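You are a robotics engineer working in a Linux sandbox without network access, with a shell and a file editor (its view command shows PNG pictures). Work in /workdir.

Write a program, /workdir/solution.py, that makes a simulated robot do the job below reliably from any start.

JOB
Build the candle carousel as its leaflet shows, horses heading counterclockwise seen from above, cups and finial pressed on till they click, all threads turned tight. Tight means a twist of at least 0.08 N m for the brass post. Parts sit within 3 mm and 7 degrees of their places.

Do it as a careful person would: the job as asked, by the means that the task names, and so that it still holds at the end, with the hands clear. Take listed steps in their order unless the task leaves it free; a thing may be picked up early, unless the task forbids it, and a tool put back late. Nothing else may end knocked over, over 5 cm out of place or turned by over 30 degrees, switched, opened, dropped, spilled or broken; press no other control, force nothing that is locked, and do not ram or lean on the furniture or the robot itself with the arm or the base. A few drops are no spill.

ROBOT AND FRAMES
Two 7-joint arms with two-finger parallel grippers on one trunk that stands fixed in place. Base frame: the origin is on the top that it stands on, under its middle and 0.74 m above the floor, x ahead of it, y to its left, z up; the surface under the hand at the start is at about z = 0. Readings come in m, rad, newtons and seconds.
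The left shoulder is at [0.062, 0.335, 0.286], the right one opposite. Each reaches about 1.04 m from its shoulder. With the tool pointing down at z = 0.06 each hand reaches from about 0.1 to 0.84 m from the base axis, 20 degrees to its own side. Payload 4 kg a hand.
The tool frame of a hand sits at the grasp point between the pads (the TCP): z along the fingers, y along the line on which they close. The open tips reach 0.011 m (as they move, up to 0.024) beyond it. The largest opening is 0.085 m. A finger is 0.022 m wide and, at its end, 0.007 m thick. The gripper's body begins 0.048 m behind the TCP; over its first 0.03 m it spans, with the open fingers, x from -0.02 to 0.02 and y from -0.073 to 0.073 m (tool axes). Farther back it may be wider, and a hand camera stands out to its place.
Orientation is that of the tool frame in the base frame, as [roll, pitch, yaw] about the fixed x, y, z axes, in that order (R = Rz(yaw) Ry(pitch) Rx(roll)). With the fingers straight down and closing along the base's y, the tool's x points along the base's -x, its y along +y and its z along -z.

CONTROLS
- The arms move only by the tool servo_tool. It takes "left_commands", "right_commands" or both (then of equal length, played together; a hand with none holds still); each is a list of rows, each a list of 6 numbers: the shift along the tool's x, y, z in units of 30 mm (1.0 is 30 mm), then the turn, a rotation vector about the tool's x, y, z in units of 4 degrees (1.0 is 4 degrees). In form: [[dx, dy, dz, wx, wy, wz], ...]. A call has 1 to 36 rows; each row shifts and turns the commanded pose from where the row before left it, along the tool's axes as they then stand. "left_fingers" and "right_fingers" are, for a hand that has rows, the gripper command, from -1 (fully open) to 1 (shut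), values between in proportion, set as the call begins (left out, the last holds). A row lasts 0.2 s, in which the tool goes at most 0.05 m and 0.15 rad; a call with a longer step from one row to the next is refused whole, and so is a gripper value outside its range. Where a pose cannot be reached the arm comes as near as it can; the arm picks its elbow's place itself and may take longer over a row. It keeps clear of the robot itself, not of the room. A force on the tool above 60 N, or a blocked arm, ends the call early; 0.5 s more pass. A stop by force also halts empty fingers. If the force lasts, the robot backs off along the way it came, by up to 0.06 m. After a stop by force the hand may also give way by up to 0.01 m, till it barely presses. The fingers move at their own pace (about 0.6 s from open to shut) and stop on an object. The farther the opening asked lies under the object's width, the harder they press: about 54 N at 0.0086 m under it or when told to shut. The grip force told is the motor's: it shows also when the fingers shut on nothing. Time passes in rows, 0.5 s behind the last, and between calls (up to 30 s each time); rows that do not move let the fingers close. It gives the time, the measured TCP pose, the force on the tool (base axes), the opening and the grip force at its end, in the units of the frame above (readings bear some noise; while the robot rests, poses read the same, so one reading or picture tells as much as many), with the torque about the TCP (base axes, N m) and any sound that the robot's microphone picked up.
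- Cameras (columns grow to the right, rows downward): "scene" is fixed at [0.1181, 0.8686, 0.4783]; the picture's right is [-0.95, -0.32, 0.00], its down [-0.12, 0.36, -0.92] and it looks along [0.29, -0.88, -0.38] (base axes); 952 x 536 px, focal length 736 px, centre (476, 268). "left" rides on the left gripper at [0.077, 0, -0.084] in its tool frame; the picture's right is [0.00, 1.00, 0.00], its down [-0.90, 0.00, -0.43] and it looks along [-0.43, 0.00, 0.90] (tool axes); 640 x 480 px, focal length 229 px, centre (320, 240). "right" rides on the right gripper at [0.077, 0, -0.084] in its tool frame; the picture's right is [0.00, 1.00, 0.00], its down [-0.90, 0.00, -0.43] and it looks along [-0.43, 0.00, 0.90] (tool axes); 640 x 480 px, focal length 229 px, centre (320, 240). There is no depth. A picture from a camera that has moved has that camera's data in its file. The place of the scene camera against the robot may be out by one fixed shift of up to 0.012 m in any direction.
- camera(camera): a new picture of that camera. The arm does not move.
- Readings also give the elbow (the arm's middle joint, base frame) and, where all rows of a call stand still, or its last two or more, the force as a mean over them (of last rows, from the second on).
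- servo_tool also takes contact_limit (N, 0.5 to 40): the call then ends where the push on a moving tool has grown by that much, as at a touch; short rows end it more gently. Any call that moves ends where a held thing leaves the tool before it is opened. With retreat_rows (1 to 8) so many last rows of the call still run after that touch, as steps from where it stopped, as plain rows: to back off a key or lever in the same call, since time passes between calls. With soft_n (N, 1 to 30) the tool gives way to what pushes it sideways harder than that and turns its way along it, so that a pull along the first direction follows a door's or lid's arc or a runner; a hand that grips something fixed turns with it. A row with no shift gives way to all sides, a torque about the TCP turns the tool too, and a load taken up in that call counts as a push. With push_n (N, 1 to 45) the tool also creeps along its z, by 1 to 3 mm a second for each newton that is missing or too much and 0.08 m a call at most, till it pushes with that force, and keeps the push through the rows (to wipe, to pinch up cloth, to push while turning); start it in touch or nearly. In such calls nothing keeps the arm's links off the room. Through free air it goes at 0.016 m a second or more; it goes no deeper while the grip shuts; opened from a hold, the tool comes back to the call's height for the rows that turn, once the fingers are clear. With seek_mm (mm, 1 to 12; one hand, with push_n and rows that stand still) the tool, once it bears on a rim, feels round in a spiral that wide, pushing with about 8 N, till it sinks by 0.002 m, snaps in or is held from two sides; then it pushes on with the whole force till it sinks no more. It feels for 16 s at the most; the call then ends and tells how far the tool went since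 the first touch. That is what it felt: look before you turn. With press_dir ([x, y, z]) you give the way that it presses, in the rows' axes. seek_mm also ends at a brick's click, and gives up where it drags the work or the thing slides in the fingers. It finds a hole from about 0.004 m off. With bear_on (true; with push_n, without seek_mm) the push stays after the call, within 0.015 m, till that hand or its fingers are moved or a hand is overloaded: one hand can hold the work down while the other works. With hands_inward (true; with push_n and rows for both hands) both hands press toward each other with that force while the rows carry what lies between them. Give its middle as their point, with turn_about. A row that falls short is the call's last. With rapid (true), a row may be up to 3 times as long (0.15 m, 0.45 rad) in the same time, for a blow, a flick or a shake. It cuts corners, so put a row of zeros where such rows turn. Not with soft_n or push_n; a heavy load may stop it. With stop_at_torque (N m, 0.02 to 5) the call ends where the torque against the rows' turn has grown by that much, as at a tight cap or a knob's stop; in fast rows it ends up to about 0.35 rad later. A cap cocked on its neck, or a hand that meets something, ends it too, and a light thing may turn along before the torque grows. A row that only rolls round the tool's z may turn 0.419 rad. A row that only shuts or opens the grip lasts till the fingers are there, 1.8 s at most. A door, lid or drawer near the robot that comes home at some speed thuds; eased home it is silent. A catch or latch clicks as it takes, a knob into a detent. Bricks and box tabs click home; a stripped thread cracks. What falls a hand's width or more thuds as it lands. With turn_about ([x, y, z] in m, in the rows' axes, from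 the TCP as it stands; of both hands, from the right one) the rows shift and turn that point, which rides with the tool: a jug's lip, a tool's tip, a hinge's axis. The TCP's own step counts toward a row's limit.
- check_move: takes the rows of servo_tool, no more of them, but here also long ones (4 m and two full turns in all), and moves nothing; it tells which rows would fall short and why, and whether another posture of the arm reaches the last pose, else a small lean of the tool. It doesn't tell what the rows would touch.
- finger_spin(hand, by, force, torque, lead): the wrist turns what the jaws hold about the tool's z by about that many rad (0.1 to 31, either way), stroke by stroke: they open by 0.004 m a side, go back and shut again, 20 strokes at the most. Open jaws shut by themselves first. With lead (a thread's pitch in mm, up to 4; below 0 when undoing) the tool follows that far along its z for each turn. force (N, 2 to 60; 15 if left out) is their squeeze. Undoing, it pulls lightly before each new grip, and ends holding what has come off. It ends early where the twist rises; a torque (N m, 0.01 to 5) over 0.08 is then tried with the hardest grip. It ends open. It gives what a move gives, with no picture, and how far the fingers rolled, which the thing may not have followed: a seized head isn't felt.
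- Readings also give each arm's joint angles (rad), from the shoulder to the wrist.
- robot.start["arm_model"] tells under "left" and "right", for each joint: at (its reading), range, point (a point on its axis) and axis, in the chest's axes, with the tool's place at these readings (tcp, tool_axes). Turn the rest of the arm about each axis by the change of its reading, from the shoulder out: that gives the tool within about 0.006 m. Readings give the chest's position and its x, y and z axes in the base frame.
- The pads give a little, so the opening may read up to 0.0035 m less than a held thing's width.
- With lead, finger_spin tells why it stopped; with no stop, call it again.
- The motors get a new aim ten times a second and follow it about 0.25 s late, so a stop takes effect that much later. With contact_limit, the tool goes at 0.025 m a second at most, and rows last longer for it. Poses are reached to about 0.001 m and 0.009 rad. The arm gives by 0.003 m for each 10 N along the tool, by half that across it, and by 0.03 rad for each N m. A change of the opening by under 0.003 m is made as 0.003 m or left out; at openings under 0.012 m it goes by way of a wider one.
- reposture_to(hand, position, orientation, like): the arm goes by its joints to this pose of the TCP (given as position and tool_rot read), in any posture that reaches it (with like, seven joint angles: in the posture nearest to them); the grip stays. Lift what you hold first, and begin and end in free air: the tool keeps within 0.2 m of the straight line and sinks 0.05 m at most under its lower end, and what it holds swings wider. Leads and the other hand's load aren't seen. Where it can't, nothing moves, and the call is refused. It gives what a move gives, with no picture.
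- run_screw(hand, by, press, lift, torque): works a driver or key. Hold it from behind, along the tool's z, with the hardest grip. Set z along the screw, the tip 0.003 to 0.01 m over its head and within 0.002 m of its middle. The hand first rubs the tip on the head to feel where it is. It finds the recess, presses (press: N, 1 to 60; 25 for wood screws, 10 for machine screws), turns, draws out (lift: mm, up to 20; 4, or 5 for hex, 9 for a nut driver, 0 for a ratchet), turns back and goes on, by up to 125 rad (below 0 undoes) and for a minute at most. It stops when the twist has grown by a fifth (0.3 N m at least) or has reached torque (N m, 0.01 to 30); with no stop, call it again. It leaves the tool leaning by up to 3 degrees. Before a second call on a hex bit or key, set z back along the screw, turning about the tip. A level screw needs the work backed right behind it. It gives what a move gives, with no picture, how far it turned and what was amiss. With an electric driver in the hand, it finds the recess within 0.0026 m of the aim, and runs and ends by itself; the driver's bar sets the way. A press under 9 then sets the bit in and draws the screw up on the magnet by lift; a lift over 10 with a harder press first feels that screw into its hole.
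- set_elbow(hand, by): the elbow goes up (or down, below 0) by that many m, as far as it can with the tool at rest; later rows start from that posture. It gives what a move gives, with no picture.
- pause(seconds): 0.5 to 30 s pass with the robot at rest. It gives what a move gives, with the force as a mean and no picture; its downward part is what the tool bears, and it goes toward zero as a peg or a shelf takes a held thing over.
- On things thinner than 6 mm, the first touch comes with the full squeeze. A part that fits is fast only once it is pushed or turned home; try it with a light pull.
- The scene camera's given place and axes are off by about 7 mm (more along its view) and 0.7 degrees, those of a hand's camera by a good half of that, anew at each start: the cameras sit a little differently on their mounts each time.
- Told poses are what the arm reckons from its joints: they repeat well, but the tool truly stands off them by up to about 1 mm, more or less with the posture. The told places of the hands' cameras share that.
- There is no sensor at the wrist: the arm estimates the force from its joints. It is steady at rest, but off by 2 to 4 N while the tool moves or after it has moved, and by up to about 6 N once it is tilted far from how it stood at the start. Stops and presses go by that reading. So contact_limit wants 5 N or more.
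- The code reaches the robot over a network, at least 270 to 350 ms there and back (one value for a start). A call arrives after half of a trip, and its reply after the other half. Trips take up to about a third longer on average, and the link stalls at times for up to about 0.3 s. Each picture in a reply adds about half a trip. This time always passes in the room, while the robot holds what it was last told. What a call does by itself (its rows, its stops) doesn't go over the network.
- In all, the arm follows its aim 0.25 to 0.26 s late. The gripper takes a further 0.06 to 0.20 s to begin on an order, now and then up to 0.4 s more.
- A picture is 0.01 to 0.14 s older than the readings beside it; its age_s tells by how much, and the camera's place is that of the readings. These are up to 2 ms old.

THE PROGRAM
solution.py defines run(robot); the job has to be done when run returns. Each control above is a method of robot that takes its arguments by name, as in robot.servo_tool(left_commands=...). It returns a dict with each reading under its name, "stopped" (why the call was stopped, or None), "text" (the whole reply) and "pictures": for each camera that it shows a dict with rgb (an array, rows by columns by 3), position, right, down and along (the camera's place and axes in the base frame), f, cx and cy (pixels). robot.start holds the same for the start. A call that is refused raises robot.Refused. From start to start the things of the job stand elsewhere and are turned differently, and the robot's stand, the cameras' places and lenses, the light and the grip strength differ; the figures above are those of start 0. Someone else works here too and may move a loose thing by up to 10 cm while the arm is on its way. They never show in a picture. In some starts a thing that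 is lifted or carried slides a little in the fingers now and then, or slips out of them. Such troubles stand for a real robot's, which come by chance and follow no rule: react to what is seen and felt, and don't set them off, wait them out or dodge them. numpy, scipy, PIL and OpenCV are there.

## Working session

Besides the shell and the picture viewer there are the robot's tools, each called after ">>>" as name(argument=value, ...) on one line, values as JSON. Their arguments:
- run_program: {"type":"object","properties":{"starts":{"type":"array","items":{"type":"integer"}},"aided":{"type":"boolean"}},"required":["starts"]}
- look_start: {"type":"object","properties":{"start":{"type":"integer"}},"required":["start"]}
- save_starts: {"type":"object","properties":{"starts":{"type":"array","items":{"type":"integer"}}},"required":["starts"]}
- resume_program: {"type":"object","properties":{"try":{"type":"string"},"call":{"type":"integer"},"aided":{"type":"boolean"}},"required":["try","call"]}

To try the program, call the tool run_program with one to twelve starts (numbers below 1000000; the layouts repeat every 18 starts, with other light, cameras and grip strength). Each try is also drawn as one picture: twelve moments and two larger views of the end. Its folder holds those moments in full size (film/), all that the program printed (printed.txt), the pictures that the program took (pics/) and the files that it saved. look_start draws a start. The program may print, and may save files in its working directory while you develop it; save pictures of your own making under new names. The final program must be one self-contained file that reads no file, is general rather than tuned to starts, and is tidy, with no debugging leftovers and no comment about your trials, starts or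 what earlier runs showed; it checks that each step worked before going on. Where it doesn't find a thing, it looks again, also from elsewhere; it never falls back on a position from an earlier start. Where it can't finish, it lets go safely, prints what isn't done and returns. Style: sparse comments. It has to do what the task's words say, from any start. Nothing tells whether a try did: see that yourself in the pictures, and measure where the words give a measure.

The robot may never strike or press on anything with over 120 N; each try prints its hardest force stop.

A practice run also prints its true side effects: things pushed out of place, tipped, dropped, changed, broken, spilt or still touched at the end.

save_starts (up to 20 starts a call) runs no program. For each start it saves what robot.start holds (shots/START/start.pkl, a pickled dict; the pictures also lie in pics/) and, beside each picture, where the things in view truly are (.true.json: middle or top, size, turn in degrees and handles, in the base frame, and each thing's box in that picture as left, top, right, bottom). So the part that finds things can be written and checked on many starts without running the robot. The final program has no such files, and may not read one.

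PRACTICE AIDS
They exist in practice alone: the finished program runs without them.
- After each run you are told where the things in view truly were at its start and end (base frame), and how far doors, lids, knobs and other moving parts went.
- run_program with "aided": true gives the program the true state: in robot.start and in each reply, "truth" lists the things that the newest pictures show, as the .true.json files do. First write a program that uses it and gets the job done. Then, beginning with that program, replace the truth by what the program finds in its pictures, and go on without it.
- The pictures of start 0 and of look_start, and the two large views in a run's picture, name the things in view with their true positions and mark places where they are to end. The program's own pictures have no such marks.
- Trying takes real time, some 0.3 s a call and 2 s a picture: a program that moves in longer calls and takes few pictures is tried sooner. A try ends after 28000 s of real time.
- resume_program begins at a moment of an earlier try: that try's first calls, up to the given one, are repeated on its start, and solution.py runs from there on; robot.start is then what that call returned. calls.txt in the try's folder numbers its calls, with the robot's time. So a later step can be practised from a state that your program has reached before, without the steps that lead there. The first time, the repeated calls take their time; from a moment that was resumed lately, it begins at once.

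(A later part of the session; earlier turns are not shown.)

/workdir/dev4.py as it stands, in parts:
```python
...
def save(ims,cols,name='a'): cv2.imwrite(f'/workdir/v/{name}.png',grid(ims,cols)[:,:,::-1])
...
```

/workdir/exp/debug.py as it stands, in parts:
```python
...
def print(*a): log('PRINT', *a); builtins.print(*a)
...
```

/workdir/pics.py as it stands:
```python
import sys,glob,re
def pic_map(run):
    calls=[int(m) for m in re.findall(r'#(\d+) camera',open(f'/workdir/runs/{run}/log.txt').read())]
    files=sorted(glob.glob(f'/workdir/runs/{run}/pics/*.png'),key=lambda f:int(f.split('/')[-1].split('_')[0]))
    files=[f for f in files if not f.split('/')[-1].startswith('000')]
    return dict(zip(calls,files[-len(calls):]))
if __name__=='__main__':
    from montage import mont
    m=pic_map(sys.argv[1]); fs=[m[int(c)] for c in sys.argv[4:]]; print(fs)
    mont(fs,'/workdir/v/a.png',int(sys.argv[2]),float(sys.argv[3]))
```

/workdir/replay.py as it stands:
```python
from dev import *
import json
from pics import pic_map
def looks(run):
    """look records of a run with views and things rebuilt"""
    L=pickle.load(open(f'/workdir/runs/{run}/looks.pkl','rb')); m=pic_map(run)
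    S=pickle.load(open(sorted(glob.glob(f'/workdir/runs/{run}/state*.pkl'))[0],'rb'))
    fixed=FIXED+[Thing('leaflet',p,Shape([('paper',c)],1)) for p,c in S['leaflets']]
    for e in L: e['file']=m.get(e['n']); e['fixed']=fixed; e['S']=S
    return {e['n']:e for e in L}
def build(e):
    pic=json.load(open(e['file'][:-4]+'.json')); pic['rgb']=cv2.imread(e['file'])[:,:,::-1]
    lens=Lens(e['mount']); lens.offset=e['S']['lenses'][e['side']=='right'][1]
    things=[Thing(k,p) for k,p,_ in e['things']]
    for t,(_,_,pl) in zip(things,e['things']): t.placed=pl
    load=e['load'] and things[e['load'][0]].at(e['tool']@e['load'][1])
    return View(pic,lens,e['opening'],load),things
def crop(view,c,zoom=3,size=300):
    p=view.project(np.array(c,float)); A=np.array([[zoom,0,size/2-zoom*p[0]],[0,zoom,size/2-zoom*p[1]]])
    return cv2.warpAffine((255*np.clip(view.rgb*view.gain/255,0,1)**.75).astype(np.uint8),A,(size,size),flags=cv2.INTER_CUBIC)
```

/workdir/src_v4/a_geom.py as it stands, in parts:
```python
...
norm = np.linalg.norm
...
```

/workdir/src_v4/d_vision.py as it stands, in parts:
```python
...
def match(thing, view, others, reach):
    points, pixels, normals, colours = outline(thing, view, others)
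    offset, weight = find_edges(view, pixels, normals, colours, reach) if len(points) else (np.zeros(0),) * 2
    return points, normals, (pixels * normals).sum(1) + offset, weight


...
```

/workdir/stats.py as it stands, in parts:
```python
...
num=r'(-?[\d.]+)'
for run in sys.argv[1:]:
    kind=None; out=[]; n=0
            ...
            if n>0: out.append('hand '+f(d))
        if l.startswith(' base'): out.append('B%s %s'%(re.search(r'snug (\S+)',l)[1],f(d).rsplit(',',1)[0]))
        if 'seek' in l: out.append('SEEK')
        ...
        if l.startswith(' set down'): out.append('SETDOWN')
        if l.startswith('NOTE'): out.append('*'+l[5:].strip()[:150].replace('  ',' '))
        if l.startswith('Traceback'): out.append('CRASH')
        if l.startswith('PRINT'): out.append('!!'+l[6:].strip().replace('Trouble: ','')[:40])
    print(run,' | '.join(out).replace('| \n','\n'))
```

>>> run_program(starts=[73,76,77,80,85,86,87], aided=true)

```text
start 73: the program ran to its end; ended at 2141 s after 757 calls; force stops 0; side effects: none; picture: runs/028_start73/film.png
truly, at the start (base frame, m): carousel base middle [0.333, 0.17, 0.016], turned -90.0 degrees; carousel turntable middle [0.31, 0.395, 0.067], turned -77.0 degrees; carousel horse middle [0.225, 0.528, 0.029], turned -10.0 degrees; carousel horse middle [0.309, 0.603, 0.029], turned 155.0 degrees; striped canopy middle [0.459, 0.388, 0.021], turned -98.0 degrees; wooden fan middle [0.433, -0.055, 0.013], turned -80.0 degrees; short red candle middle [0.177, -0.124, 0.027], turned -155.0 degrees; short red candle middle [0.181, 0.002, 0.027], turned 85.0 degrees; short red candle middle [0.212, -0.079, 0.027], turned -65.0 degrees; short red candle middle [0.105, 0.072, 0.027],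 turned -65.0 degrees; brass post middle [0.426, 0.502, 0.086], turned -1.0 degrees; yellow finial middle [0.491, 0.283, 0.012], turned 38.0 degrees; candle cup middle [0.236, 0.023, 0.013], turned 121.0 degrees; candle cup middle [0.102, -0.078, 0.013], turned -82.0 degrees; candle cup middle [0.074, 0.126, 0.013], turned 52.0 degrees; candle block middle [0.296, -0.065, 0.008], turned -90.0 degrees
truly, at the end (base frame, m): carousel base middle [0.331, 0.166, 0.016], turned -88.0 degrees; carousel turntable middle [0.33, 0.165, 0.103], turned 42.0 degrees; carousel horse middle [0.291, 0.158, 0.069], turned -78.0 degrees; carousel horse middle [0.342, 0.202, 0.069], turned 162.0 degrees; carousel horse middle [0.356, 0.136, 0.069], turned 42.0 degrees; striped canopy middle [0.331, 0.166, 0.127], turned -28.0 degrees; wooden fan middle [0.33, 0.165, 0.161], turned 95.0 degrees; short red candle middle [0.27, 0.223, 0.061], turned 101.0 degrees; short red candle middle [0.388, 0.227, 0.061], turned -31.0 degrees; brass post middle [0.331, 0.166, 0.108], turned -69.0 degrees; yellow finial middle [0.331, 0.166, 0.205], turned -148.0 degrees; candle cup middle [0.392, 0.108, 0.035], turned -120.0 degrees; candle cup middle [0.269, 0.223, 0.035], turned -37.0 degrees; candle cup middle [0.388, 0.227, 0.035], turned -141.0 degrees; fountain base middle [0.333, -0.53, 0.054], turned -90.0 degrees; plastic auger middle [0.508, -0.4, 0.057], turned -90.0 degrees
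Trouble: dropped
Trouble: dropped
Trouble: the turntable is not where it was
Trouble: dropped
Trouble: dropped
Trouble: dropped
The carousel is built.

start 76: the program ran to its end; ended at 1702 s after 624 calls; force stops 0; side effects: none; picture: runs/028_start76/film.png
truly, at the start (base frame, m): carousel base middle [0.333, 0.37, 0.016], turned -90.0 degrees; carousel turntable middle [0.151, 0.568, 0.067], turned -57.0 degrees; carousel horse middle [0.344, 0.795, 0.029], turned 157.0 degrees; carousel horse middle [0.645, 0.704, 0.029], turned -170.0 degrees; carousel horse middle [0.279, 0.709, 0.029], turned 25.0 degrees; striped canopy middle [0.483, 0.55, 0.021], turned -90.0 degrees; wooden fan middle [0.433, 0.145, 0.013], turned -80.0 degrees; short red candle middle [0.117, 0.407, 0.027], turned 5.0 degrees; short red candle middle [0.152, 0.314, 0.027], turned 46.0 degrees; short red candle middle [0.222, 0.223, 0.027], turned 81.0 degrees; short red candle middle [0.246, 0.036, 0.027], turned -174.0 degrees; brass post middle [0.504, 0.67, 0.086], turned 5.0 degrees; yellow finial middle [0.426, 0.65, 0.012], turned 33.0 degrees; candle cup middle [0.135, 0.181, 0.013], turned 21.0 degrees; candle cup middle [0.217, 0.094, 0.013], turned 129.0 degrees; candle cup middle [0.158, 0.26, 0.013], turned 173.0 degrees
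truly, at the end (base frame, m): carousel base middle [0.335, 0.373, 0.016], turned -95.0 degrees; carousel turntable middle [0.336, 0.372, 0.103], turned -110.0 degrees; carousel horse middle [0.366, 0.397, 0.069], turned 130.0 degrees; carousel horse middle [0.343, 0.334, 0.069], turned 10.0 degrees; carousel horse middle [0.299, 0.386, 0.069], turned -110.0 degrees; striped canopy middle [0.336, 0.373, 0.127], turned 160.0 degrees; wooden fan middle [0.336, 0.373, 0.161], turned -170.0 degrees; short red candle middle [0.282, 0.437, 0.061], turned -30.0 degrees; short red candle middle [0.271, 0.319, 0.061], turned 26.0 degrees; short red candle middle [0.389, 0.308, 0.061], turned -171.0 degrees; short red candle middle [0.4, 0.426, 0.061], turned -47.0 degrees; brass post middle [0.335, 0.373, 0.108], turned -21.0 degrees; yellow finial middle [0.335, 0.373, 0.205], turned 115.0 degrees; candle cup middle [0.271, 0.319, 0.035], turned 73.0 degrees; candle cup middle [0.4, 0.426, 0.035], turned -38.0 degrees; candle cup middle [0.389, 0.308, 0.035], turned 134.0 degrees
Trouble: dropped
Trouble: dropped
Trouble: the post slipped out
Trouble: dropped
Trouble: dropped
Trouble: dropped
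The carousel is built.

start 77: the program ran to its end; ended at 2057 s after 650 calls; force stops 0; side effects: none; picture: runs/028_start77/film.png
truly, at the start (base frame, m): carousel base middle [0.335, -0.142, 0.016], turned -89.0 degrees; carousel turntable middle [0.24, 0.066, 0.067], turned -92.0 degrees; carousel horse middle [0.369, 0.287, 0.029], turned 93.0 degrees; carousel horse middle [0.525, 0.234, 0.029], turned -67.0 degrees; striped canopy middle [0.483, 0.05, 0.021], turned -90.0 degrees; wooden fan middle [0.447, -0.349, 0.013], turned -90.0 degrees; short red candle middle [0.183, -0.063, 0.027], turned 134.0 degrees; short red candle middle [0.187, -0.536, 0.027], turned 112.0 degrees; short red candle middle [0.204, -0.447, 0.027], turned -75.0 degrees; short red candle middle [0.36, -0.488, 0.027], turned 99.0 degrees; brass post middle [0.446, 0.207, 0.086], turned 7.0 degrees; yellow finial middle [0.351, 0.079, 0.012], turned 156.0 degrees; candle cup middle [0.17, -0.316, 0.013], turned 92.0 degrees; candle cup middle [0.136, -0.245, 0.013], turned -91.0 degrees; candle cup middle [0.155, -0.188, 0.013], turned 31.0 degrees; steel tower middle [0.443, -0.645, 0.066], turned -90.0 degrees
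truly, at the end (base frame, m): carousel base middle [0.33, -0.134, 0.016], turned -91.0 degrees; carousel turntable middle [0.331, -0.134, 0.103], turned -17.0 degrees; carousel horse middle [0.305, -0.105, 0.069], turned -137.0 degrees; carousel horse middle [0.369, -0.125, 0.069], turned 104.0 degrees; carousel horse middle [0.319, -0.171, 0.069], turned -17.0 degrees; striped canopy middle [0.331, -0.133, 0.127], turned 43.0 degrees; wooden fan middle [0.331, -0.134, 0.161], turned 59.0 degrees; short red candle middle [0.272, -0.073, 0.061], turned 58.0 degrees; short red candle middle [0.388, -0.194, 0.061], turned 159.0 degrees; short red candle middle [0.27, -0.192, 0.061], turned 14.0 degrees; short red candle middle [0.391, -0.076, 0.061], turned -52.0 degrees; brass post middle [0.33, -0.134, 0.108], turned -141.0 degrees; yellow finial middle [0.33, -0.134, 0.205], turned 82.0 degrees; candle cup middle [0.388, -0.194, 0.035], turned -18.0 degrees; candle cup middle [0.27, -0.192, 0.035], turned 14.0 degrees; candle cup middle [0.272, -0.073, 0.035], turned -32.0 degrees
Trouble: the cup is not where it was
Trouble: dropped
Trouble: dropped
Trouble: the horse slipped out
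Trouble: dropped
Trouble: dropped
The carousel is built.

start 80: the program ran to its end; ended at 3141 s after 1427 calls; force stops 0; side effects: none; picture: runs/028_start80/film.png
truly, at the start (base frame, m): carousel base middle [0.333, 0.07, 0.016], turned -90.0 degrees; carousel turntable middle [0.293, 0.27, 0.067], turned -65.0 degrees; carousel horse middle [0.235, 0.411, 0.029], turned -170.0 degrees; carousel horse middle [0.154, 0.176, 0.029], turned -126.0 degrees; carousel horse middle [0.177, 0.384, 0.029], turned 120.0 degrees; striped canopy middle [0.483, 0.25, 0.021], turned -90.0 degrees; wooden fan middle [0.433, -0.155, 0.013], turned -80.0 degrees; short red candle middle [0.181, -0.141, 0.027], turned -158.0 degrees; short red candle middle [0.093, -0.103, 0.027], turned 139.0 degrees; short red candle middle [0.122, 0.021, 0.027], turned -138.0 degrees; brass post middle [0.428, 0.423, 0.086], turned 27.0 degrees; yellow finial middle [0.399, 0.232, 0.012], turned 97.0 degrees; candle cup middle [0.489, 0.083, 0.013], turned -159.0 degrees; candle cup middle [0.093, 0.089, 0.013], turned -97.0 degrees; candle cup middle [0.235, -0.107, 0.013], turned 167.0 degrees; candle cup middle [0.168, -0.224, 0.013], turned -101.0 degrees
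truly, at the end (base frame, m): carousel base middle [0.331, 0.071, 0.016], turned -90.0 degrees; carousel turntable middle [0.332, 0.071, 0.103], turned -13.0 degrees; carousel horse middle [0.304, 0.098, 0.069], turned -133.0 degrees; carousel horse middle [0.369, 0.082, 0.069], turned 106.0 degrees; striped canopy middle [0.331, 0.072, 0.127], turned -44.0 degrees; wooden fan middle [0.332, 0.072, 0.161], turned 17.0 degrees; short red candle middle [0.391, 0.13, 0.061], turned -128.0 degrees; short red candle middle [0.272, 0.131, 0.061], turned -74.0 degrees; short red candle middle [0.271, 0.012, 0.061], turned -10.0 degrees; short red candle middle [0.39, 0.012, 0.061], turned 146.0 degrees; yellow finial middle [0.331, 0.071, 0.205], turned 163.0 degrees; candle cup middle [0.272, 0.131, 0.035], turned 149.0 degrees; candle cup middle [0.39, 0.012, 0.035], turned -141.0 degrees; candle cup middle [0.271, 0.012, 0.035], turned -119.0 degrees; candle cup middle [0.391, 0.13, 0.035], turned 107.0 degrees; fountain base middle [0.333, -0.63, 0.054], turned -90.0 degrees
Trouble: dropped
Trouble: dropped
Trouble: dropped
Trouble: the horse slipped out
The carousel is built.

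start 85: the program ran to its end; ended at 4051 s after 1321 calls; force stops 0; side effects: none; picture: runs/028_start85/film.png
truly, at the start (base frame, m): carousel base middle [0.333, 0.07, 0.016], turned -90.0 degrees; carousel turntable middle [0.279, 0.308, 0.067], turned -31.0 degrees; carousel horse middle [0.139, 0.159, 0.029], turned 71.0 degrees; carousel horse middle [0.384, 0.391, 0.029], turned 78.0 degrees; carousel horse middle [0.386, 0.502, 0.029], turned -64.0 degrees; striped canopy middle [0.483, 0.25, 0.021], turned -90.0 degrees; wooden fan middle [0.433, -0.155, 0.013], turned -80.0 degrees; short red candle middle [0.508, -0.022, 0.027], turned 100.0 degrees; short red candle middle [0.158, 0.077, 0.027], turned -155.0 degrees; short red candle middle [0.171, -0.285, 0.027], turned 12.0 degrees; short red candle middle [0.286, -0.289, 0.027], turned -84.0 degrees; brass post middle [0.463, 0.435, 0.086], turned 18.0 degrees; yellow finial middle [0.474, 0.369, 0.012], turned 63.0 degrees; candle cup middle [0.034, -0.115, 0.013], turned -168.0 degrees; candle cup middle [0.116, 0.017, 0.013], turned -173.0 degrees; candle cup middle [0.159, -0.117, 0.013], turned 177.0 degrees
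truly, at the end (base frame, m): carousel base middle [0.331, 0.071, 0.016], turned -96.0 degrees; carousel turntable middle [0.331, 0.071, 0.103], turned 8.0 degrees; carousel horse middle [0.363, 0.095, 0.069], turned 128.0 degrees; carousel horse middle [0.336, 0.033, 0.069], turned 7.0 degrees; carousel horse middle [0.295, 0.086, 0.069], turned -112.0 degrees; striped canopy middle [0.415, 0.161, 0.057], turned -21.0 degrees; wooden fan middle [0.433, -0.155, 0.013], turned -80.0 degrees; short red candle middle [0.396, 0.122, 0.061], turned -56.0 degrees; short red candle middle [0.279, 0.137, 0.061], turned -96.0 degrees; short red candle middle [0.383, 0.006, 0.061], turned -69.0 degrees; short red candle middle [0.265, 0.018, 0.061], turned -165.0 degrees; brass post middle [0.331, 0.071, 0.108], turned -136.0 degrees; yellow finial middle [0.474, 0.369, 0.012], turned 63.0 degrees; candle cup middle [0.265, 0.019, 0.035], turned 43.0 degrees; candle cup middle [0.278, 0.137, 0.035], turned -78.0 degrees; candle cup middle [0.383, 0.005, 0.035], turned 140.0 degrees
Trouble: dropped
Trouble: the turntable is not where it was
Trouble: dropped
Trouble: dropped
Trouble: dropped
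Trouble: a horse is missing
Trouble: a horse is missing
Trouble: the horse has shifted in the fingers
Trouble: the horse slipped out
Trouble: a candle is missing
Trouble: a candle is missing
Trouble: a candle is missing
Trouble: a candle is missing
Trouble: a candle is missing
Trouble: there is no way to get a candle to its place
Trouble: a candle is missing
Trouble: a candle is missing
Not done: candle, canopy, fan, finial

start 86: the program ran to its end; ended at 2484 s after 725 calls; force stops 0; side effects: none; picture: runs/028_start86/film.png
truly, at the start (base frame, m): carousel base middle [0.333, -0.03, 0.016], turned -90.0 degrees; carousel turntable middle [0.2, 0.25, 0.067], turned 72.0 degrees; carousel horse middle [0.281, 0.118, 0.029], turned -172.0 degrees; carousel horse middle [0.166, 0.087, 0.029], turned 156.0 degrees; carousel horse middle [0.434, 0.338, 0.029], turned -39.0 degrees; striped canopy middle [0.41, 0.183, 0.021], turned -76.0 degrees; wooden fan middle [0.433, -0.255, 0.013], turned -80.0 degrees; short red candle middle [0.495, 0.083, 0.027], turned -7.0 degrees; short red candle middle [0.189, -0.099, 0.027], turned 29.0 degrees; short red candle middle [0.144, -0.078, 0.027], turned -97.0 degrees; short red candle middle [0.178, -0.181, 0.027], turned 28.0 degrees; brass post middle [0.517, 0.257, 0.086], turned 1.0 degrees; yellow finial middle [0.536, 0.313, 0.012], turned 34.0 degrees; candle cup middle [0.145, -0.399, 0.013], turned -157.0 degrees; candle cup middle [0.094, -0.199, 0.013], turned 162.0 degrees; candle cup middle [0.181, -0.013, 0.013], turned 83.0 degrees
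truly, at the end (base frame, m): carousel base middle [0.332, -0.027, 0.016], turned -90.0 degrees; carousel turntable middle [0.332, -0.028, 0.103], turned -110.0 degrees; carousel horse middle [0.296, -0.015, 0.069], turned -110.0 degrees; carousel horse middle [0.362, -0.002, 0.069], turned 130.0 degrees; carousel horse middle [0.339, -0.066, 0.069], turned 11.0 degrees; striped canopy middle [0.332, -0.028, 0.127], turned -60.0 degrees; wooden fan middle [0.332, -0.027, 0.161], turned 135.0 degrees; short red candle middle [0.392, 0.032, 0.061], turned 22.0 degrees; short red candle middle [0.273, 0.033, 0.061], turned -47.0 degrees; short red candle middle [0.272, -0.086, 0.061], turned 112.0 degrees; short red candle middle [0.391, -0.087, 0.061], turned -27.0 degrees; yellow finial middle [0.332, -0.027, 0.205], turned 179.0 degrees; candle cup middle [0.391, -0.087, 0.035], turned -14.0 degrees; candle cup middle [0.392, 0.032, 0.035], turned 12.0 degrees; candle cup middle [0.273, 0.033, 0.035], turned 35.0 degrees; candle cup middle [0.272, -0.086, 0.035], turned -154.0 degrees
Trouble: dropped
Trouble: a horse is missing
Trouble: a horse is missing
Trouble: dropped
Trouble: dropped
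The carousel is built.

start 87: the program ran to its end; ended at 2017 s after 689 calls; force stops 0; side effects: none; picture: runs/028_start87/film.png
truly, at the start (base frame, m): carousel base middle [0.364, -0.016, 0.016], turned -92.0 degrees; carousel turntable middle [0.176, 0.175, 0.067], turned -89.0 degrees; carousel horse middle [0.068, 0.146, 0.029], turned -12.0 degrees; carousel horse middle [0.593, 0.322, 0.029], turned -141.0 degrees; carousel horse middle [0.244, 0.411, 0.029], turned -3.0 degrees; striped canopy middle [0.371, 0.227, 0.021], turned 30.0 degrees; wooden fan middle [0.433, -0.255, 0.013], turned -80.0 degrees; short red candle middle [0.26, 0.152, 0.027], turned 29.0 degrees; short red candle middle [0.227, -0.063, 0.027], turned -136.0 degrees; short red candle middle [0.278, -0.388, 0.027], turned 170.0 degrees; brass post middle [0.524, 0.282, 0.086], turned 39.0 degrees; yellow finial middle [0.491, 0.208, 0.012], turned 147.0 degrees; candle cup middle [0.201, -0.174, 0.013], turned 161.0 degrees; candle cup middle [0.071, -0.146, 0.013], turned 69.0 degrees; candle cup middle [0.22, -0.326, 0.013], turned -105.0 degrees; carousel leaflet middle [0.642, 0.0, 0.133], turned -90.0 degrees
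truly, at the end (base frame, m): carousel base middle [0.356, -0.013, 0.016], turned -92.0 degrees; carousel turntable middle [0.357, -0.012, 0.103], turned 10.0 degrees; carousel horse middle [0.387, 0.013, 0.069], turned 130.0 degrees; carousel horse middle [0.363, -0.05, 0.069], turned 10.0 degrees; carousel horse middle [0.32, 0.002, 0.069], turned -110.0 degrees; striped canopy middle [0.356, -0.012, 0.127], turned 148.0 degrees; wooden fan middle [0.357, -0.012, 0.161], turned 55.0 degrees; short red candle middle [0.413, -0.074, 0.061], turned -33.0 degrees; short red candle middle [0.299, 0.049, 0.061], turned 91.0 degrees; short red candle middle [0.295, -0.07, 0.061], turned -124.0 degrees; short red candle middle [0.418, 0.044, 0.061], turned 138.0 degrees; yellow finial middle [0.356, -0.013, 0.205], turned 119.0 degrees; candle cup middle [0.299, 0.049, 0.035], turned 107.0 degrees; candle cup middle [0.295, -0.069, 0.035], turned 39.0 degrees; candle cup middle [0.413, -0.074, 0.035], turned 134.0 degrees; candle cup middle [0.418, 0.044, 0.035], turned 117.0 degrees
Trouble: dropped
Trouble: the cup did not click
Trouble: the horse is not to be seen in its place
Trouble: dropped
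Trouble: dropped
Trouble: dropped
The carousel is built.
```

```bash
cd /workdir; python stats.py 028_start85 | sed -n '8,60p' | cut -c1-1100
```

```text
 post | l0/0 | hov0.85 0.73 | hand 1,0,-0 | B0.86 -1,0 | B0.83 -1,1 | pl 0.70 1.00 
 turn | r10/10 | !!the turntable is not where it was | B0.79 -1,0 | *gone turntable False [289.3 308.5 -0. ] yaw 103.2 lean 0.0 | *found turntable [269.2 369.2  0. ] yaw 89.3 lean 0.0 TRUTH [269. 369. 67.] z [0.0, 0.134] yaw -31.0 tilt 0 (mine [269.2 369.2 67. ]) | B0.69 -1,0 | *found turntable [269.2 369.2  0. ] yaw 89.3 lean 0.0 TRUTH [269. 369. 67.] z [0.0, 0.134] yaw -31.0 tilt 0 (mine [269.2 369.2 67. ]) 
 turn | r20/20 | hov0.89 0.96 | hand -1,1,0 | B0.85 0,1 | B0.89 0,1 | pl 0.90 0.87 
 hors | r30/30 | hov0.66 0.67 0.06 | hand 0,0,0 | B0.90 1,1 | B0.87 1,1 | pl 0.67 1.00 
 hors | r30/30 | hov0.52 0.62 -0.01 | hand -1,1,1 | B0.91 0,1 | B0.85 0,1 | pl 0.66 1.00 
 hors | l30/30 | hov0.66 0.69 0.05 | *DROP horse 9/33 [420.8 320.4 62.2] yaw -62.7 lean 9.7 | !!dropped | B0.75 -1,0 | *found horse [404.5 331.8  7.2] yaw -29.5 lean 91.0 TRUTH [390. 308.  7.] z [-0.001, 0.014] yaw -31.0 tilt 91 (mine [390.9 306.7  6.7]) | B0.79 -1,0 | *found horse [404.5 331.8  7.2] yaw -29.5 lean 91.0 TRUTH [390. 308.  7.] z [-0.001, 0.014] yaw -31.0 tilt 91 (mine [390.9 306.7  6.7]) 
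 hors | r51/40 | hov0.69 0.62 -0.07 | SETDOWN 
 hors | l40/40 | hov0.73 0.63 0.28 | hand 0,2,0 | B0.86 -1,1 | SEEK | B0.88 -1,1 | pl 0.49 0.89 | B0.78 -1,0 
 cand | r0/0 | hov0.80 0.78 | *DROP candle 3/16 [195.2 101.4 59.6] yaw -19.2 lean 7.9 | !!dropped | B0.85 0,0 | *found candle [196.5 101.9  0. ] yaw 0.0 lean 0.0 TRUTH [197. 102. 27.] z [0.0, 0.053] yaw -164.0 tilt 0 (mine [196.5 101.9 25.8]) | B0.82 0,1 | *found candle [196.5 101.9  0. ] yaw 0.0 lean 0.0 TRUTH [197. 102. 27.] z [0.0, 0.053] yaw -164.0 tilt 0 (mine [196.5 101.9 25.8]) 
 cand | l0/0 | hov0.85 0.80 | hand 1,1,2 | B0.82 -0,1 | B0.81 -1,0 | pl 0.71 0.86 
 cand | r0/0 | hov0.75 0.62 | hand 0,2,1 | B0.81 0,1 | B0.81 0,1 | pl 0.78 0.86 
 cand | l10/10 | hov0.83 0.81 | hand -0,0,1 | B0.78 -1,1 | B0.76 -1,1 | pl 0.73 0.83 
 cand | l0/0 | hov0.77 0.63 | hand -1,-1,2 | B0.88 -2,1 | B0.89 -2,0 | pl 0.76 0.86 
 cano | l0/0 | hov0.78 0.85 | *DROP canopy 12/27 [419. 147.5 120.3] yaw 42.8 lean 11.4 | !!dropped | B0.60 -1,0 | *gone candle True [397.6 123.6 34. ] yaw -155.9 lean 0.0 | *gone horse True [360.  98.7 40. ] yaw 135.2 lean 0.0 | B0.59 -0,0 
 hors | !!a horse is missing | B0.63 -1,0 | B0.64 -0,1 
 hors | !!a horse is missing | B0.63 -1,0 | *found horse [350.9 90.3 43.6] yaw 129.5 lean 8.9 TRUTH [355. 95. 70.] z [0.04, 0.099] yaw 135.0 tilt 12 (mine [353.8 93.7 71.8]) | *found candle [440.4 105.  9.7] yaw -4.1 lean 28.5 TRUTH [395. 123. 61.] z [0.034, 0.088] yaw -55.0 tilt 5 (mine [436.9 116.7 32.4]) | B0.67 -1,0 | B0.61 -1,0 | *gone candle False [443.7 102.6  9.7] yaw 2.7 lean 28.5 | *found candle [393.8 172.2  0. ] yaw 0.0 lean 0.0 TRUTH [395. 123. 61.] z [0.034, 0.088] yaw -55.0 tilt 5 (mine [393.8 172.2 25.8]) | *found horse [351.1 91.  43.6] yaw 130.0 lean 8.9 TRUTH [355. 95. 70.] z [0.04, 0.099] yaw 135.0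 tilt 12 (mine [353.9 94.5 71.8]) 
 hors | *turn | *drag horse | B0.61 -1,0 | *gone horse True [361.9 96.4 40. ] yaw 130.2 lean 0.0 | *found horse PLACED [295.3 84.3 40. ] yaw -109.8 lean 0.0 TRUTH [295. 85. 69.] z [0.04, 0.098] yaw -109.0 tilt 0 (mine [295.1 83.9 68.5]) | B0.61 -0,0 | *gone candle False [399.4 163.9  0. ] yaw 0.0 lean 0.0 | *gone horse True [361.4 96.5 40. ] yaw 130.1 lean 0.0 | *found horse PLACED [338.3 32.8 40. ] yaw 10.1 lean 0.0 TRUTH [338. 33. 69.] z [0.04, 0.098] yaw 9.0 tilt 0 (mine [338.8 32.9 68.5]) | B0.62 -1,0 | *found horse PLACED [338.9 32.3 40. ] yaw 10.0 lean 0.0 TRUTH [338. 33. 69.] z [0.04, 0.098] yaw 9.0 tilt 0 (mine [339.4 32.4 68.5]) | *found horse [363.1 94.7 43.6] yaw 130.0 lean 12.1 TRUTH [359. 99. 72.] z [0.039, 0.105] yaw 130.0 tilt 15 (mine [359.  99.7 71.3]) 
 hors | r32/20 | hov0.72 0.52 0.08 | SETDOWN 
 hors | l30/30 | hov0.54 0.65 0.46 | !!the horse has shifted in the fingers | !!the horse slipped out | B0.60 -1,0 | *found horse [455.1 23.5  7.2] yaw -99.1 lean 91.0 TRUTH [481. 18.  7.] z [-0.001, 0.014] yaw -95.0 tilt 91 (mine [483.1 18.5  6.7]) | B0.62 -0,0 | B0.62 -1,1 | *found horse [453.9 20.9  7.2] yaw -95.5 lean 91.0 TRUTH [481. 18.  7.] z [-0.001, 0.014] yaw -95.0 tilt 91 (mine [482.2 17.7  6.7]) 
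 hors | l1/1 | hov0.61 0.58 -0.05 | SETDOWN 
 hors | l51/40 | hov0.70 0.58 -0.13 | SETDOWN 
 hors | l30/30 | hov0.56 0.66 0.49 | hand 1,-1,-2 | B0.78 -1,0 | SEEK | B0.81 -0,0 | pl 0.44 0.92 | B0.65 -1,-0 | B0.64 -0,-0 
 cand | !!a candle is missing | B0.64 -1,-0 | B0.66 -0,-0 
 cand | !!a candle is missing | B0.65 -1,-0 | B0.67 0,-0 
 cand | !!a candle is missing | B0.64 -1,-0 | B0.62 0,-0 
 cand | !!a candle is missing | B0.66 -1,-0 | B0.64 -0,-0 | *found candle [549.2 652.9  0. ] yaw 0.0 lean 0.0 TRUTH [396. 122. 61.] z [0.034, 0.088] yaw -56.0 tilt 3 (mine [549.2 652.9 25.8]) 
 cand | !!a candle is missing | B0.65 -1,-0 | B0.67 -1,-0 | *found candle [-49.7 -33.4  0. ] yaw 0.0 lean 0.0 TRUTH [265. 18. 61.] z [0.034, 0.087] yaw -165.0 tilt 0 (mine [-49.7 -33.4 25.8]) 
 cand | *drag candle | !!there is no way to get a candle to its p | B0.65 -1,-0 | B0.65 0,-0 
 cand | !!a candle is missing | B0.65 -1,-0 | B0.62 0,-0 
 cand | !!a candle is missing | !!Not done: candle, canopy, fan, finial
```

View /workdir/runs/028_start85/film.png

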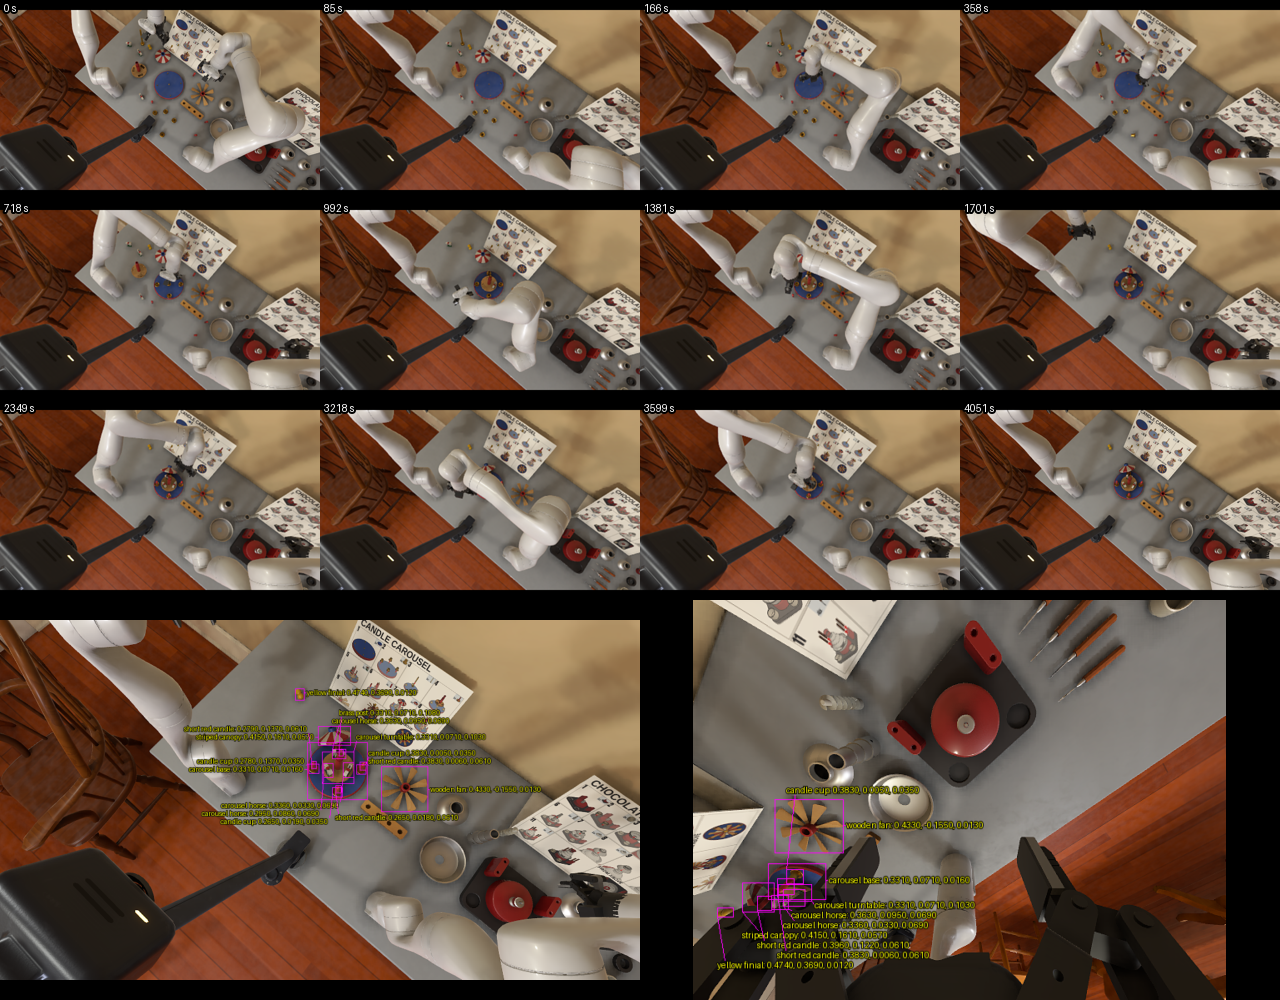

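```bash
cd /workdir; for r in 028_start76 028_start77 028_start80 028_start85; do echo $r; grep -B7 "slipped out" runs/$r/log.txt | cut -c1-210; done
```

```text
028_start76
  #237 servo left=9 fingers=0.346 t608 [448.9 489.5 195.1] F [-1.  1.  0.] w28.0  
  #238 camera left
  #239 servo left=9 contact_limit=9 t612 [449.7 489.5 144. ] F [-1. -0.  1.] w28.0  
 hover score 0.87 snug 0.79  TRUTH [448. 490.  86.] z [0.0, 0.172] yaw 135.0 tilt 0 (mine [450.  489.3  86. ])
  #240 servo left=2 t613 [450.  489.4 141.5] F [-1. -0.  1.] w28.0  
  #241 servo left=3 fingers=0.925 t615 [449.9 489.4 141.5] F [-1. -0.  1.] w12.0  
  #242 servo left=5 t617 [449.4 489.1 197. ] F [ 0. -0. -2.] w6.7  
PRINT Trouble: the post slipped out
028_start77
 hover score 0.76 snug 0.63  flipped -0.06 TRUTH [451. -36.   7.] z [-0.001, 0.014] yaw -15.0 tilt 91 (mine [450.6 -36.9   6.7])
  #345 servo right=2 t1106 [448.8 -36.3  26.2] F [ 4. -1.  0.] w59.1  
  #346 servo right=3 fingers=0.202 t1108 [448.5 -36.4  26.3] F [ 3. -1.  1.] w42.3  
  #347 servo right=5 t1110 [449.3 -36.5  81.4] F [ 2. -1.  2.] w42.3  
 fetched [457.1  -9.2   7.2] yaw -14.2 lean 91.0 TRUTH [451. -36.   7.] z [-0.001, 0.014] yaw -15.0 tilt 91 (mine [450.6 -36.9   6.7])
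  #349 servo right=27 t1116 [440.2  25.3 146.5] F [ 2. -2.  1.] w42.3  
  #350 servo right=27 t1123 [378.2 178.1  42.4] F [ 2. -4.  0.] w34.5 stopped in row 27 (right hand): the held thing left the tool; the comm 
PRINT Trouble: the horse slipped out
028_start80
 hover score 0.63 snug 0.64  flipped 0.43 TRUTH [154. 176.  29.] z [0.0, 0.057] yaw -126.0 tilt 0 (mine [153.3 174.8  28.5])
  #1071 servo right=2 t2119 [164.2 190.4  49.5] F [ 2. -0. -1.] w29.3  
  #1072 servo right=3 fingers=0.92 t2120 [164.4 190.5  49.9] F [ 2. -0. -0.] w12.0  
  #1073 servo right=6 t2122 [145.  163.5 104.7] F [ 2.  1. -2.] w12.0  
 fetched [153.6 175.3   0. ] yaw -126.0 lean 0.0 TRUTH [154. 176.  29.] z [0.0, 0.057] yaw -126.0 tilt 0 (mine [153.3 174.8  28.5])
 place tilt 30 cam -0.5
  #1076 servo right=31 t2125 [178.3 131.4 110. ] F [ 2.  1. -1.] w2.4 stopped in row 6 (right hand): the held thing left the tool; the comma 
PRINT Trouble: the horse slipped out
028_start85
  #796 servo left=25 t2455 [374.2  81.9 112.6] F [-1. -1. -1.] w12.1  
  #797 camera left
PRINT Trouble: the horse has shifted in the fingers
  #798 servo left=3 fingers=0.92 t2458 [374.2  81.9 113. ] F [-1. -2. -1.] w12.1  
  #800 servo left=33 t2466 [452.7  73.6 300.9] F [-0.  0.  1.] w12.1  
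  #801 camera left
  #803 servo left=23 t2470 [386.7 140.7 149.1] F [-1. -2.  0.] w3.5 stopped in row 12 (left hand): the held thing left the tool; the comma 
PRINT Trouble: the horse slipped out
```

```bash
cd /workdir; python - <<'EOF'
import re
s=open('stats.py').read()
s=s.replace("out.append('*'+l[5:].strip()[:150].replace('  ',' '))","out.append('*'+short(l[5:].strip()))")
s=s.replace("for run in sys.argv[1:]:","""def short(l):
    m=re.match(r'(found \\w+(?: PLACED)?) \\[([^\\]]*)\\] yaw (\\S+) lean (\\S+) TRUTH \\[([^\\]]*)\\].*tilt (\\d+) \\(mine \\[([^\\]]*)\\]',l)
    if m: return '%s@%s l%.0f/%s e%.0f'%(m[1],','.join('%.0f'%float(v) for v in m[7].split()),float(m[4]),m[6],np.linalg.norm(np.array(m[5].split(),float)-np.array(m[7].split(),float)))
    return re.sub(r'\\s+',' ',re.sub(r'\\.\\d?','',l))[:60]
for run in sys.argv[1:]:""")
s=s.replace("        if l.startswith(' base'): out.append","        if l.startswith(' base') and VERB: out.append")
s=s.replace("num=r","import os\nVERB=os.environ.get('V')\nnum=r")
s=s.replace("    print(run,' | '.join(out).replace('| \\n','\\n'))","    text=' | '.join(out).replace('| \\n','\\n')\n    print(run,text if VERB else '\\n'+'\\n'.join(l for l in text.split('\\n') if '*' in l or '!!' in l or 'SETD' in l or 'CRASH' in l))")
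open('stats.py','w').write(s)
EOF
python stats.py 028_start80 028_start86 028_start87 | cut -c1-600
```

```text
028_start80 
 cup | l0/0 | hov0.82 0.87 | *DROP cup 1/8 [495 89 61] yaw 1 lean 15 | !!dropped | *found cup [531 129 26 ] yaw -143 lean 180 TRUTH [535 133 13] | *found cup [533 142 17] yaw 86 lean 103 TRUTH [535 133 13] z  
 cup | *drag cup | *found cup [511 129 0 ] yaw 0 lean 0 TRUTH [511 130 13] z [0, | *found cup [511 129 0 ] yaw 0 lean 0 TRUTH [511 130 13] z [0, 
 turn | r0/0 | hov0.88 0.95 | *DROP turntable 29/31 [318 89 262 ] yaw 133 lean 9 | !!dropped | *gone horse False [176 384 0 ] yaw 118 lean 0 | *found turntable [163 373 56] yaw 33 lean 110 TRUTH [170 311  | *found horse [127 399 8] yaw 86 lean 92 TRUTH [ 99 401 7] z [ | *gone horse False [127 399 8] yaw 87 lean 92 | *found turntable [163 372 56] yaw 33 lean 110 TRUTH [170 311  
 turn | *drag turntable | *found turntable [162 374 56] yaw 33 lean 110 TRUTH [170 312  | *found horse [127 399 7] yaw 87 lean 91 TRUTH [ 99 401 7] z [ | *gone horse False [127 399 7] yaw 87 lean 91 | *found turntable [163 373 56] yaw 29 lean 110 TRUTH [170 312  
 turn | *drag turntable | *found turntable [163 374 56] yaw 33 lean 110 TRUTH [170 312  | *found horse [127 399 7] yaw 87 lean 92 TRUTH [ 99 401 7] z [ | *gone horse False [127 399 7] yaw 86 lean 92 | *found turntable [162 373 56] yaw 32 lean 110 TRUTH [169 312  
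 turn | *drag turntable | *found turntable [163 375 56] yaw 24 lean 110 TRUTH [169 313  | *found horse [126 399 7] yaw 87 lean 91 TRUTH [ 99 401 7] z [ | *gone horse False [127 399 7] yaw 87 lean 91 | *found turntable [163 374 56] yaw 24 lean 110 TRUTH [169 313  
 turn | r51/60 | hov0.84 0.76 | SETDOWN 
 hors | l30/30 | hov0.56 0.59 0.45 | *DROP horse 1/22 [235 407 58] yaw -155 lean 2 | !!dropped | *found horse [282 384 7] yaw -26 lean 91 TRUTH [295 411 7] z  | *found horse [126 399 7] yaw 87 lean 91 TRUTH [ 99 401 7] z [ 
 hors | r30/30 | hov0.63 0.64 0.43 | !!the horse slipped out | *found horse [128 169 7] yaw -122 lean 91 TRUTH [105 185 7] z | *found horse [128 169 7] yaw -122 lean 91 TRUTH [105 185 7] z 
 hors | l41/50 | hov0.69 0.69 -0.07 | SETDOWN 
 hors | l49/49 | hov0.72 0.66 -0.42 | SETDOWN 
 hors | r41/50 | hov0.72 0.69 -0.07 | SETDOWN 
 hors | r1/1 | hov0.71 0.62 -0.21 | SETDOWN 
 hors | r51/40 | hov0.69 0.66 -0.08 | SETDOWN 
 fini | r8/8 | hov0.83 0.87 | SETDOWN 
 fini | r48/40 | hov0.93 0.87 | hand 1,0,-1 | SEEK | snap35 | pl 0.83 0.98 | !!The carousel is built.
028_start86 
 hors | l30/30 | hov0.65 0.56 0.61 | *DROP horse 31/41 [337 -36 223 ] yaw 45 lean 25 | !!dropped | *found horse [377 -63 60] yaw -86 lean 117 TRUTH [397 -50 45] | *found horse [376 -62 58] yaw -74 lean 118 TRUTH [397 -50 45] 
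 hors | *turn | *drag horse | *found horse [394 -57 29] yaw -88 lean 91 TRUTH [422 -57 29]  | *found horse [394 -57 29] yaw -88 lean 91 TRUTH [422 -57 29]  
 hors | *turn | *drag horse 
 hors | !!a horse is missing 
 hors | !!a horse is missing | *found horse [423 -73 30] yaw -95 lean 109 TRUTH [447 -68 19] | *found horse [422 -69 32] yaw -89 lean 117 TRUTH [447 -68 19] 
 hors | *turn | *drag horse | *found horse [435 -81 7] yaw -87 lean 91 TRUTH [464 -81 7] z  | *found horse [435 -81 7] yaw -87 lean 91 TRUTH [464 -81 7] z  
 hors | r9/9 | hov0.63 0.60 -0.10 | SETDOWN 
 hors | r51/40 | hov0.66 0.66 -0.19 | SETDOWN 
 cand | l0/0 | hov0.82 0.79 | *DROP candle 1/19 [ 173 -192 62] yaw -5 lean 13 | !!dropped | *found candle [ 174 -194 0 ] yaw 0 lean 0 TRUTH [ 174 -195 27 | *found candle [ 173 -195 0 ] yaw 0 lean 0 TRUTH [ 174 -195 27 
 fan | r0/0 | hov0.80 0.94 | *DROP fan 2/25 [ 428 -238 60] yaw -6 lean 5 | !!dropped | *found fan [ 431 -237 0 ] yaw 38 lean 0 TRUTH [ 432 -239 13]  | *found fan [ 431 -237 0 ] yaw 38 lean 0 TRUTH [ 432 -239 13]  
 fini | r48/40 | hov0.92 0.88 | hand 1,-0,-0 | SEEK | snap8 | pl 0.72 1.00 | !!The carousel is built.
028_start87 
 cup | l0/0 | hov0.88 0.87 | *DROP cup 5/17 [ 235 -148 59] yaw -34 lean 4 | !!dropped | *found cup [ 239 -185 0 ] yaw 0 lean 0 TRUTH [ 240 -185 13] z | *found cup [ 239 -185 0 ] yaw 0 lean 0 TRUTH [ 240 -185 13] z 
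 cup | l0/0 | hov0.88 0.81 | hand 2,-1,4 | *slid 4 | !!the cup did not click 
 hors | r40/40 | hov0.83 0.63 0.14 | hand 1,-1,1 | SEEK | !!the horse is not to be seen in its place | *found horse PLACED@383,16,68 l0/0 e2 | *found horse PLACED@383,16,68 l0/0 e2 
 hors | l40/40 | hov0.64 0.72 -0.08 | *DROP horse 8/46 [567 259 102] yaw -159 lean 10 | !!dropped | *found horse [419 336 7] yaw 71 lean 91 TRUTH [448 328 7] z [ | *found horse [420 337 7] yaw 70 lean 91 TRUTH [448 328 7] z [ 
 hors | l31/60 | hov0.77 0.67 -0.05 | SETDOWN 
 cand | r0/0 | hov0.79 0.67 | *DROP candle 9/10 [300 -64 90] yaw 8 lean 8 | !!dropped | *found candle [ 205 -114 6] yaw 20 lean 90 TRUTH [ 230 -106 7 | *found candle [ 205 -114 6] yaw 20 lean 90 TRUTH [ 230 -106 7 
 cand | l0/0 | hov0.88 0.88 | SETDOWN 
 fini | l2/2 | hov0.85 0.87 | SETDOWN 
 fini | l48/40 | hov0.89 0.88 | *DROP finial 9/33 [413 107 109] yaw -44 lean 57 | !!dropped | *found finial [347 185 11] yaw -0 lean 88 TRUTH [369 186 12]  | *found finial [347 185 11] yaw -0 lean 88 TRUTH [369 186 12]  
 fini | l38/50 | hov0.86 0.84 | hand 0,-0,1 | snap25 | pl 0.86 1.00 | !!The carousel is built.
```

```bash
cd /workdir; export OMP_NUM_THREADS=1 OPENBLAS_NUM_THREADS=1; grep -n "DROP canopy" -A22 runs/028_start85/log.txt | grep -v servo | cut -c1-220 | head -14; python - <<'EOF'
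from replay import *
L=looks('028_start85'); ns=[n for n in L if L[n]['caller']=='tour' and any(t['name']=='striped canopy' and t['tilt']>10 for t in L[n]['truth'])][:4]
print(ns,[t for t in L[ns[0]]['truth'] if t['name']=='striped canopy'])
save([crop(build(L[n])[0],(.41,.15,.05),2,400) for n in ns],2)
EOF
```

```text
709:NOTE DROP canopy 12/27 [419.  147.5 120.3] yaw 42.8 lean 11.4
711-PRINT Trouble: dropped
714-  #553 camera left
716-  #555 camera left
718-  #557 camera left
720-  #559 camera left
722- base True snug 0.60 [332.2  70.8   0. ] yaw -6.1 lean 0.0 TRUTH [331.  71.  16.] z [0.0, 0.032] yaw -96.0 tilt 0 (mine [332.2  70.8  16. ])
723- check candle 14 [[(0.68, 0.87), (0.83, 0.81), (0.78, 0.69), (0.76, 0.12)]]
724- check candle 14 [[(-0.17, 0.86), (0.34, 0.84), (-0.22, 0.82), (0.28, 0.81)]]
725-NOTE gone candle True [397.6 123.6  34. ] yaw -155.9 lean 0.0
726- check candle 13 [[(0.74, 0.88), (0.74, 0.83), (0.72, 0.79), (0.0, 0.0)]]
727- check horse 13 [[(0.61, 0.93), (0.48, 0.89), (0.71, 0.75), (0.41, 0.34)], [(0.26, 0.94), (0.17, 0.9), (0.38, 0.77), (0.18, 0.25)]]
728- check horse 13 [[(0.15, 0.95), (0.12, 0.94), (0.15, 0.88), (-0.18, 0.9)], [(-0.02, 0.97), (-0.03, 0.93), (-0.01, 0.91), (-0.36, 0.9)]]
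729-NOTE gone horse True [360.   98.7  40. ] yaw 135.2 lean 0.0
[553, 555, 557, 559] [{'name': 'striped canopy', 'centre': [0.414, 0.136, 0.06], 'size': [0.116, 0.116, 0.042], 'yaw': -62.0, 'tilt': 58, 'foot_top_z': [-0.003, 0.123]}]
```

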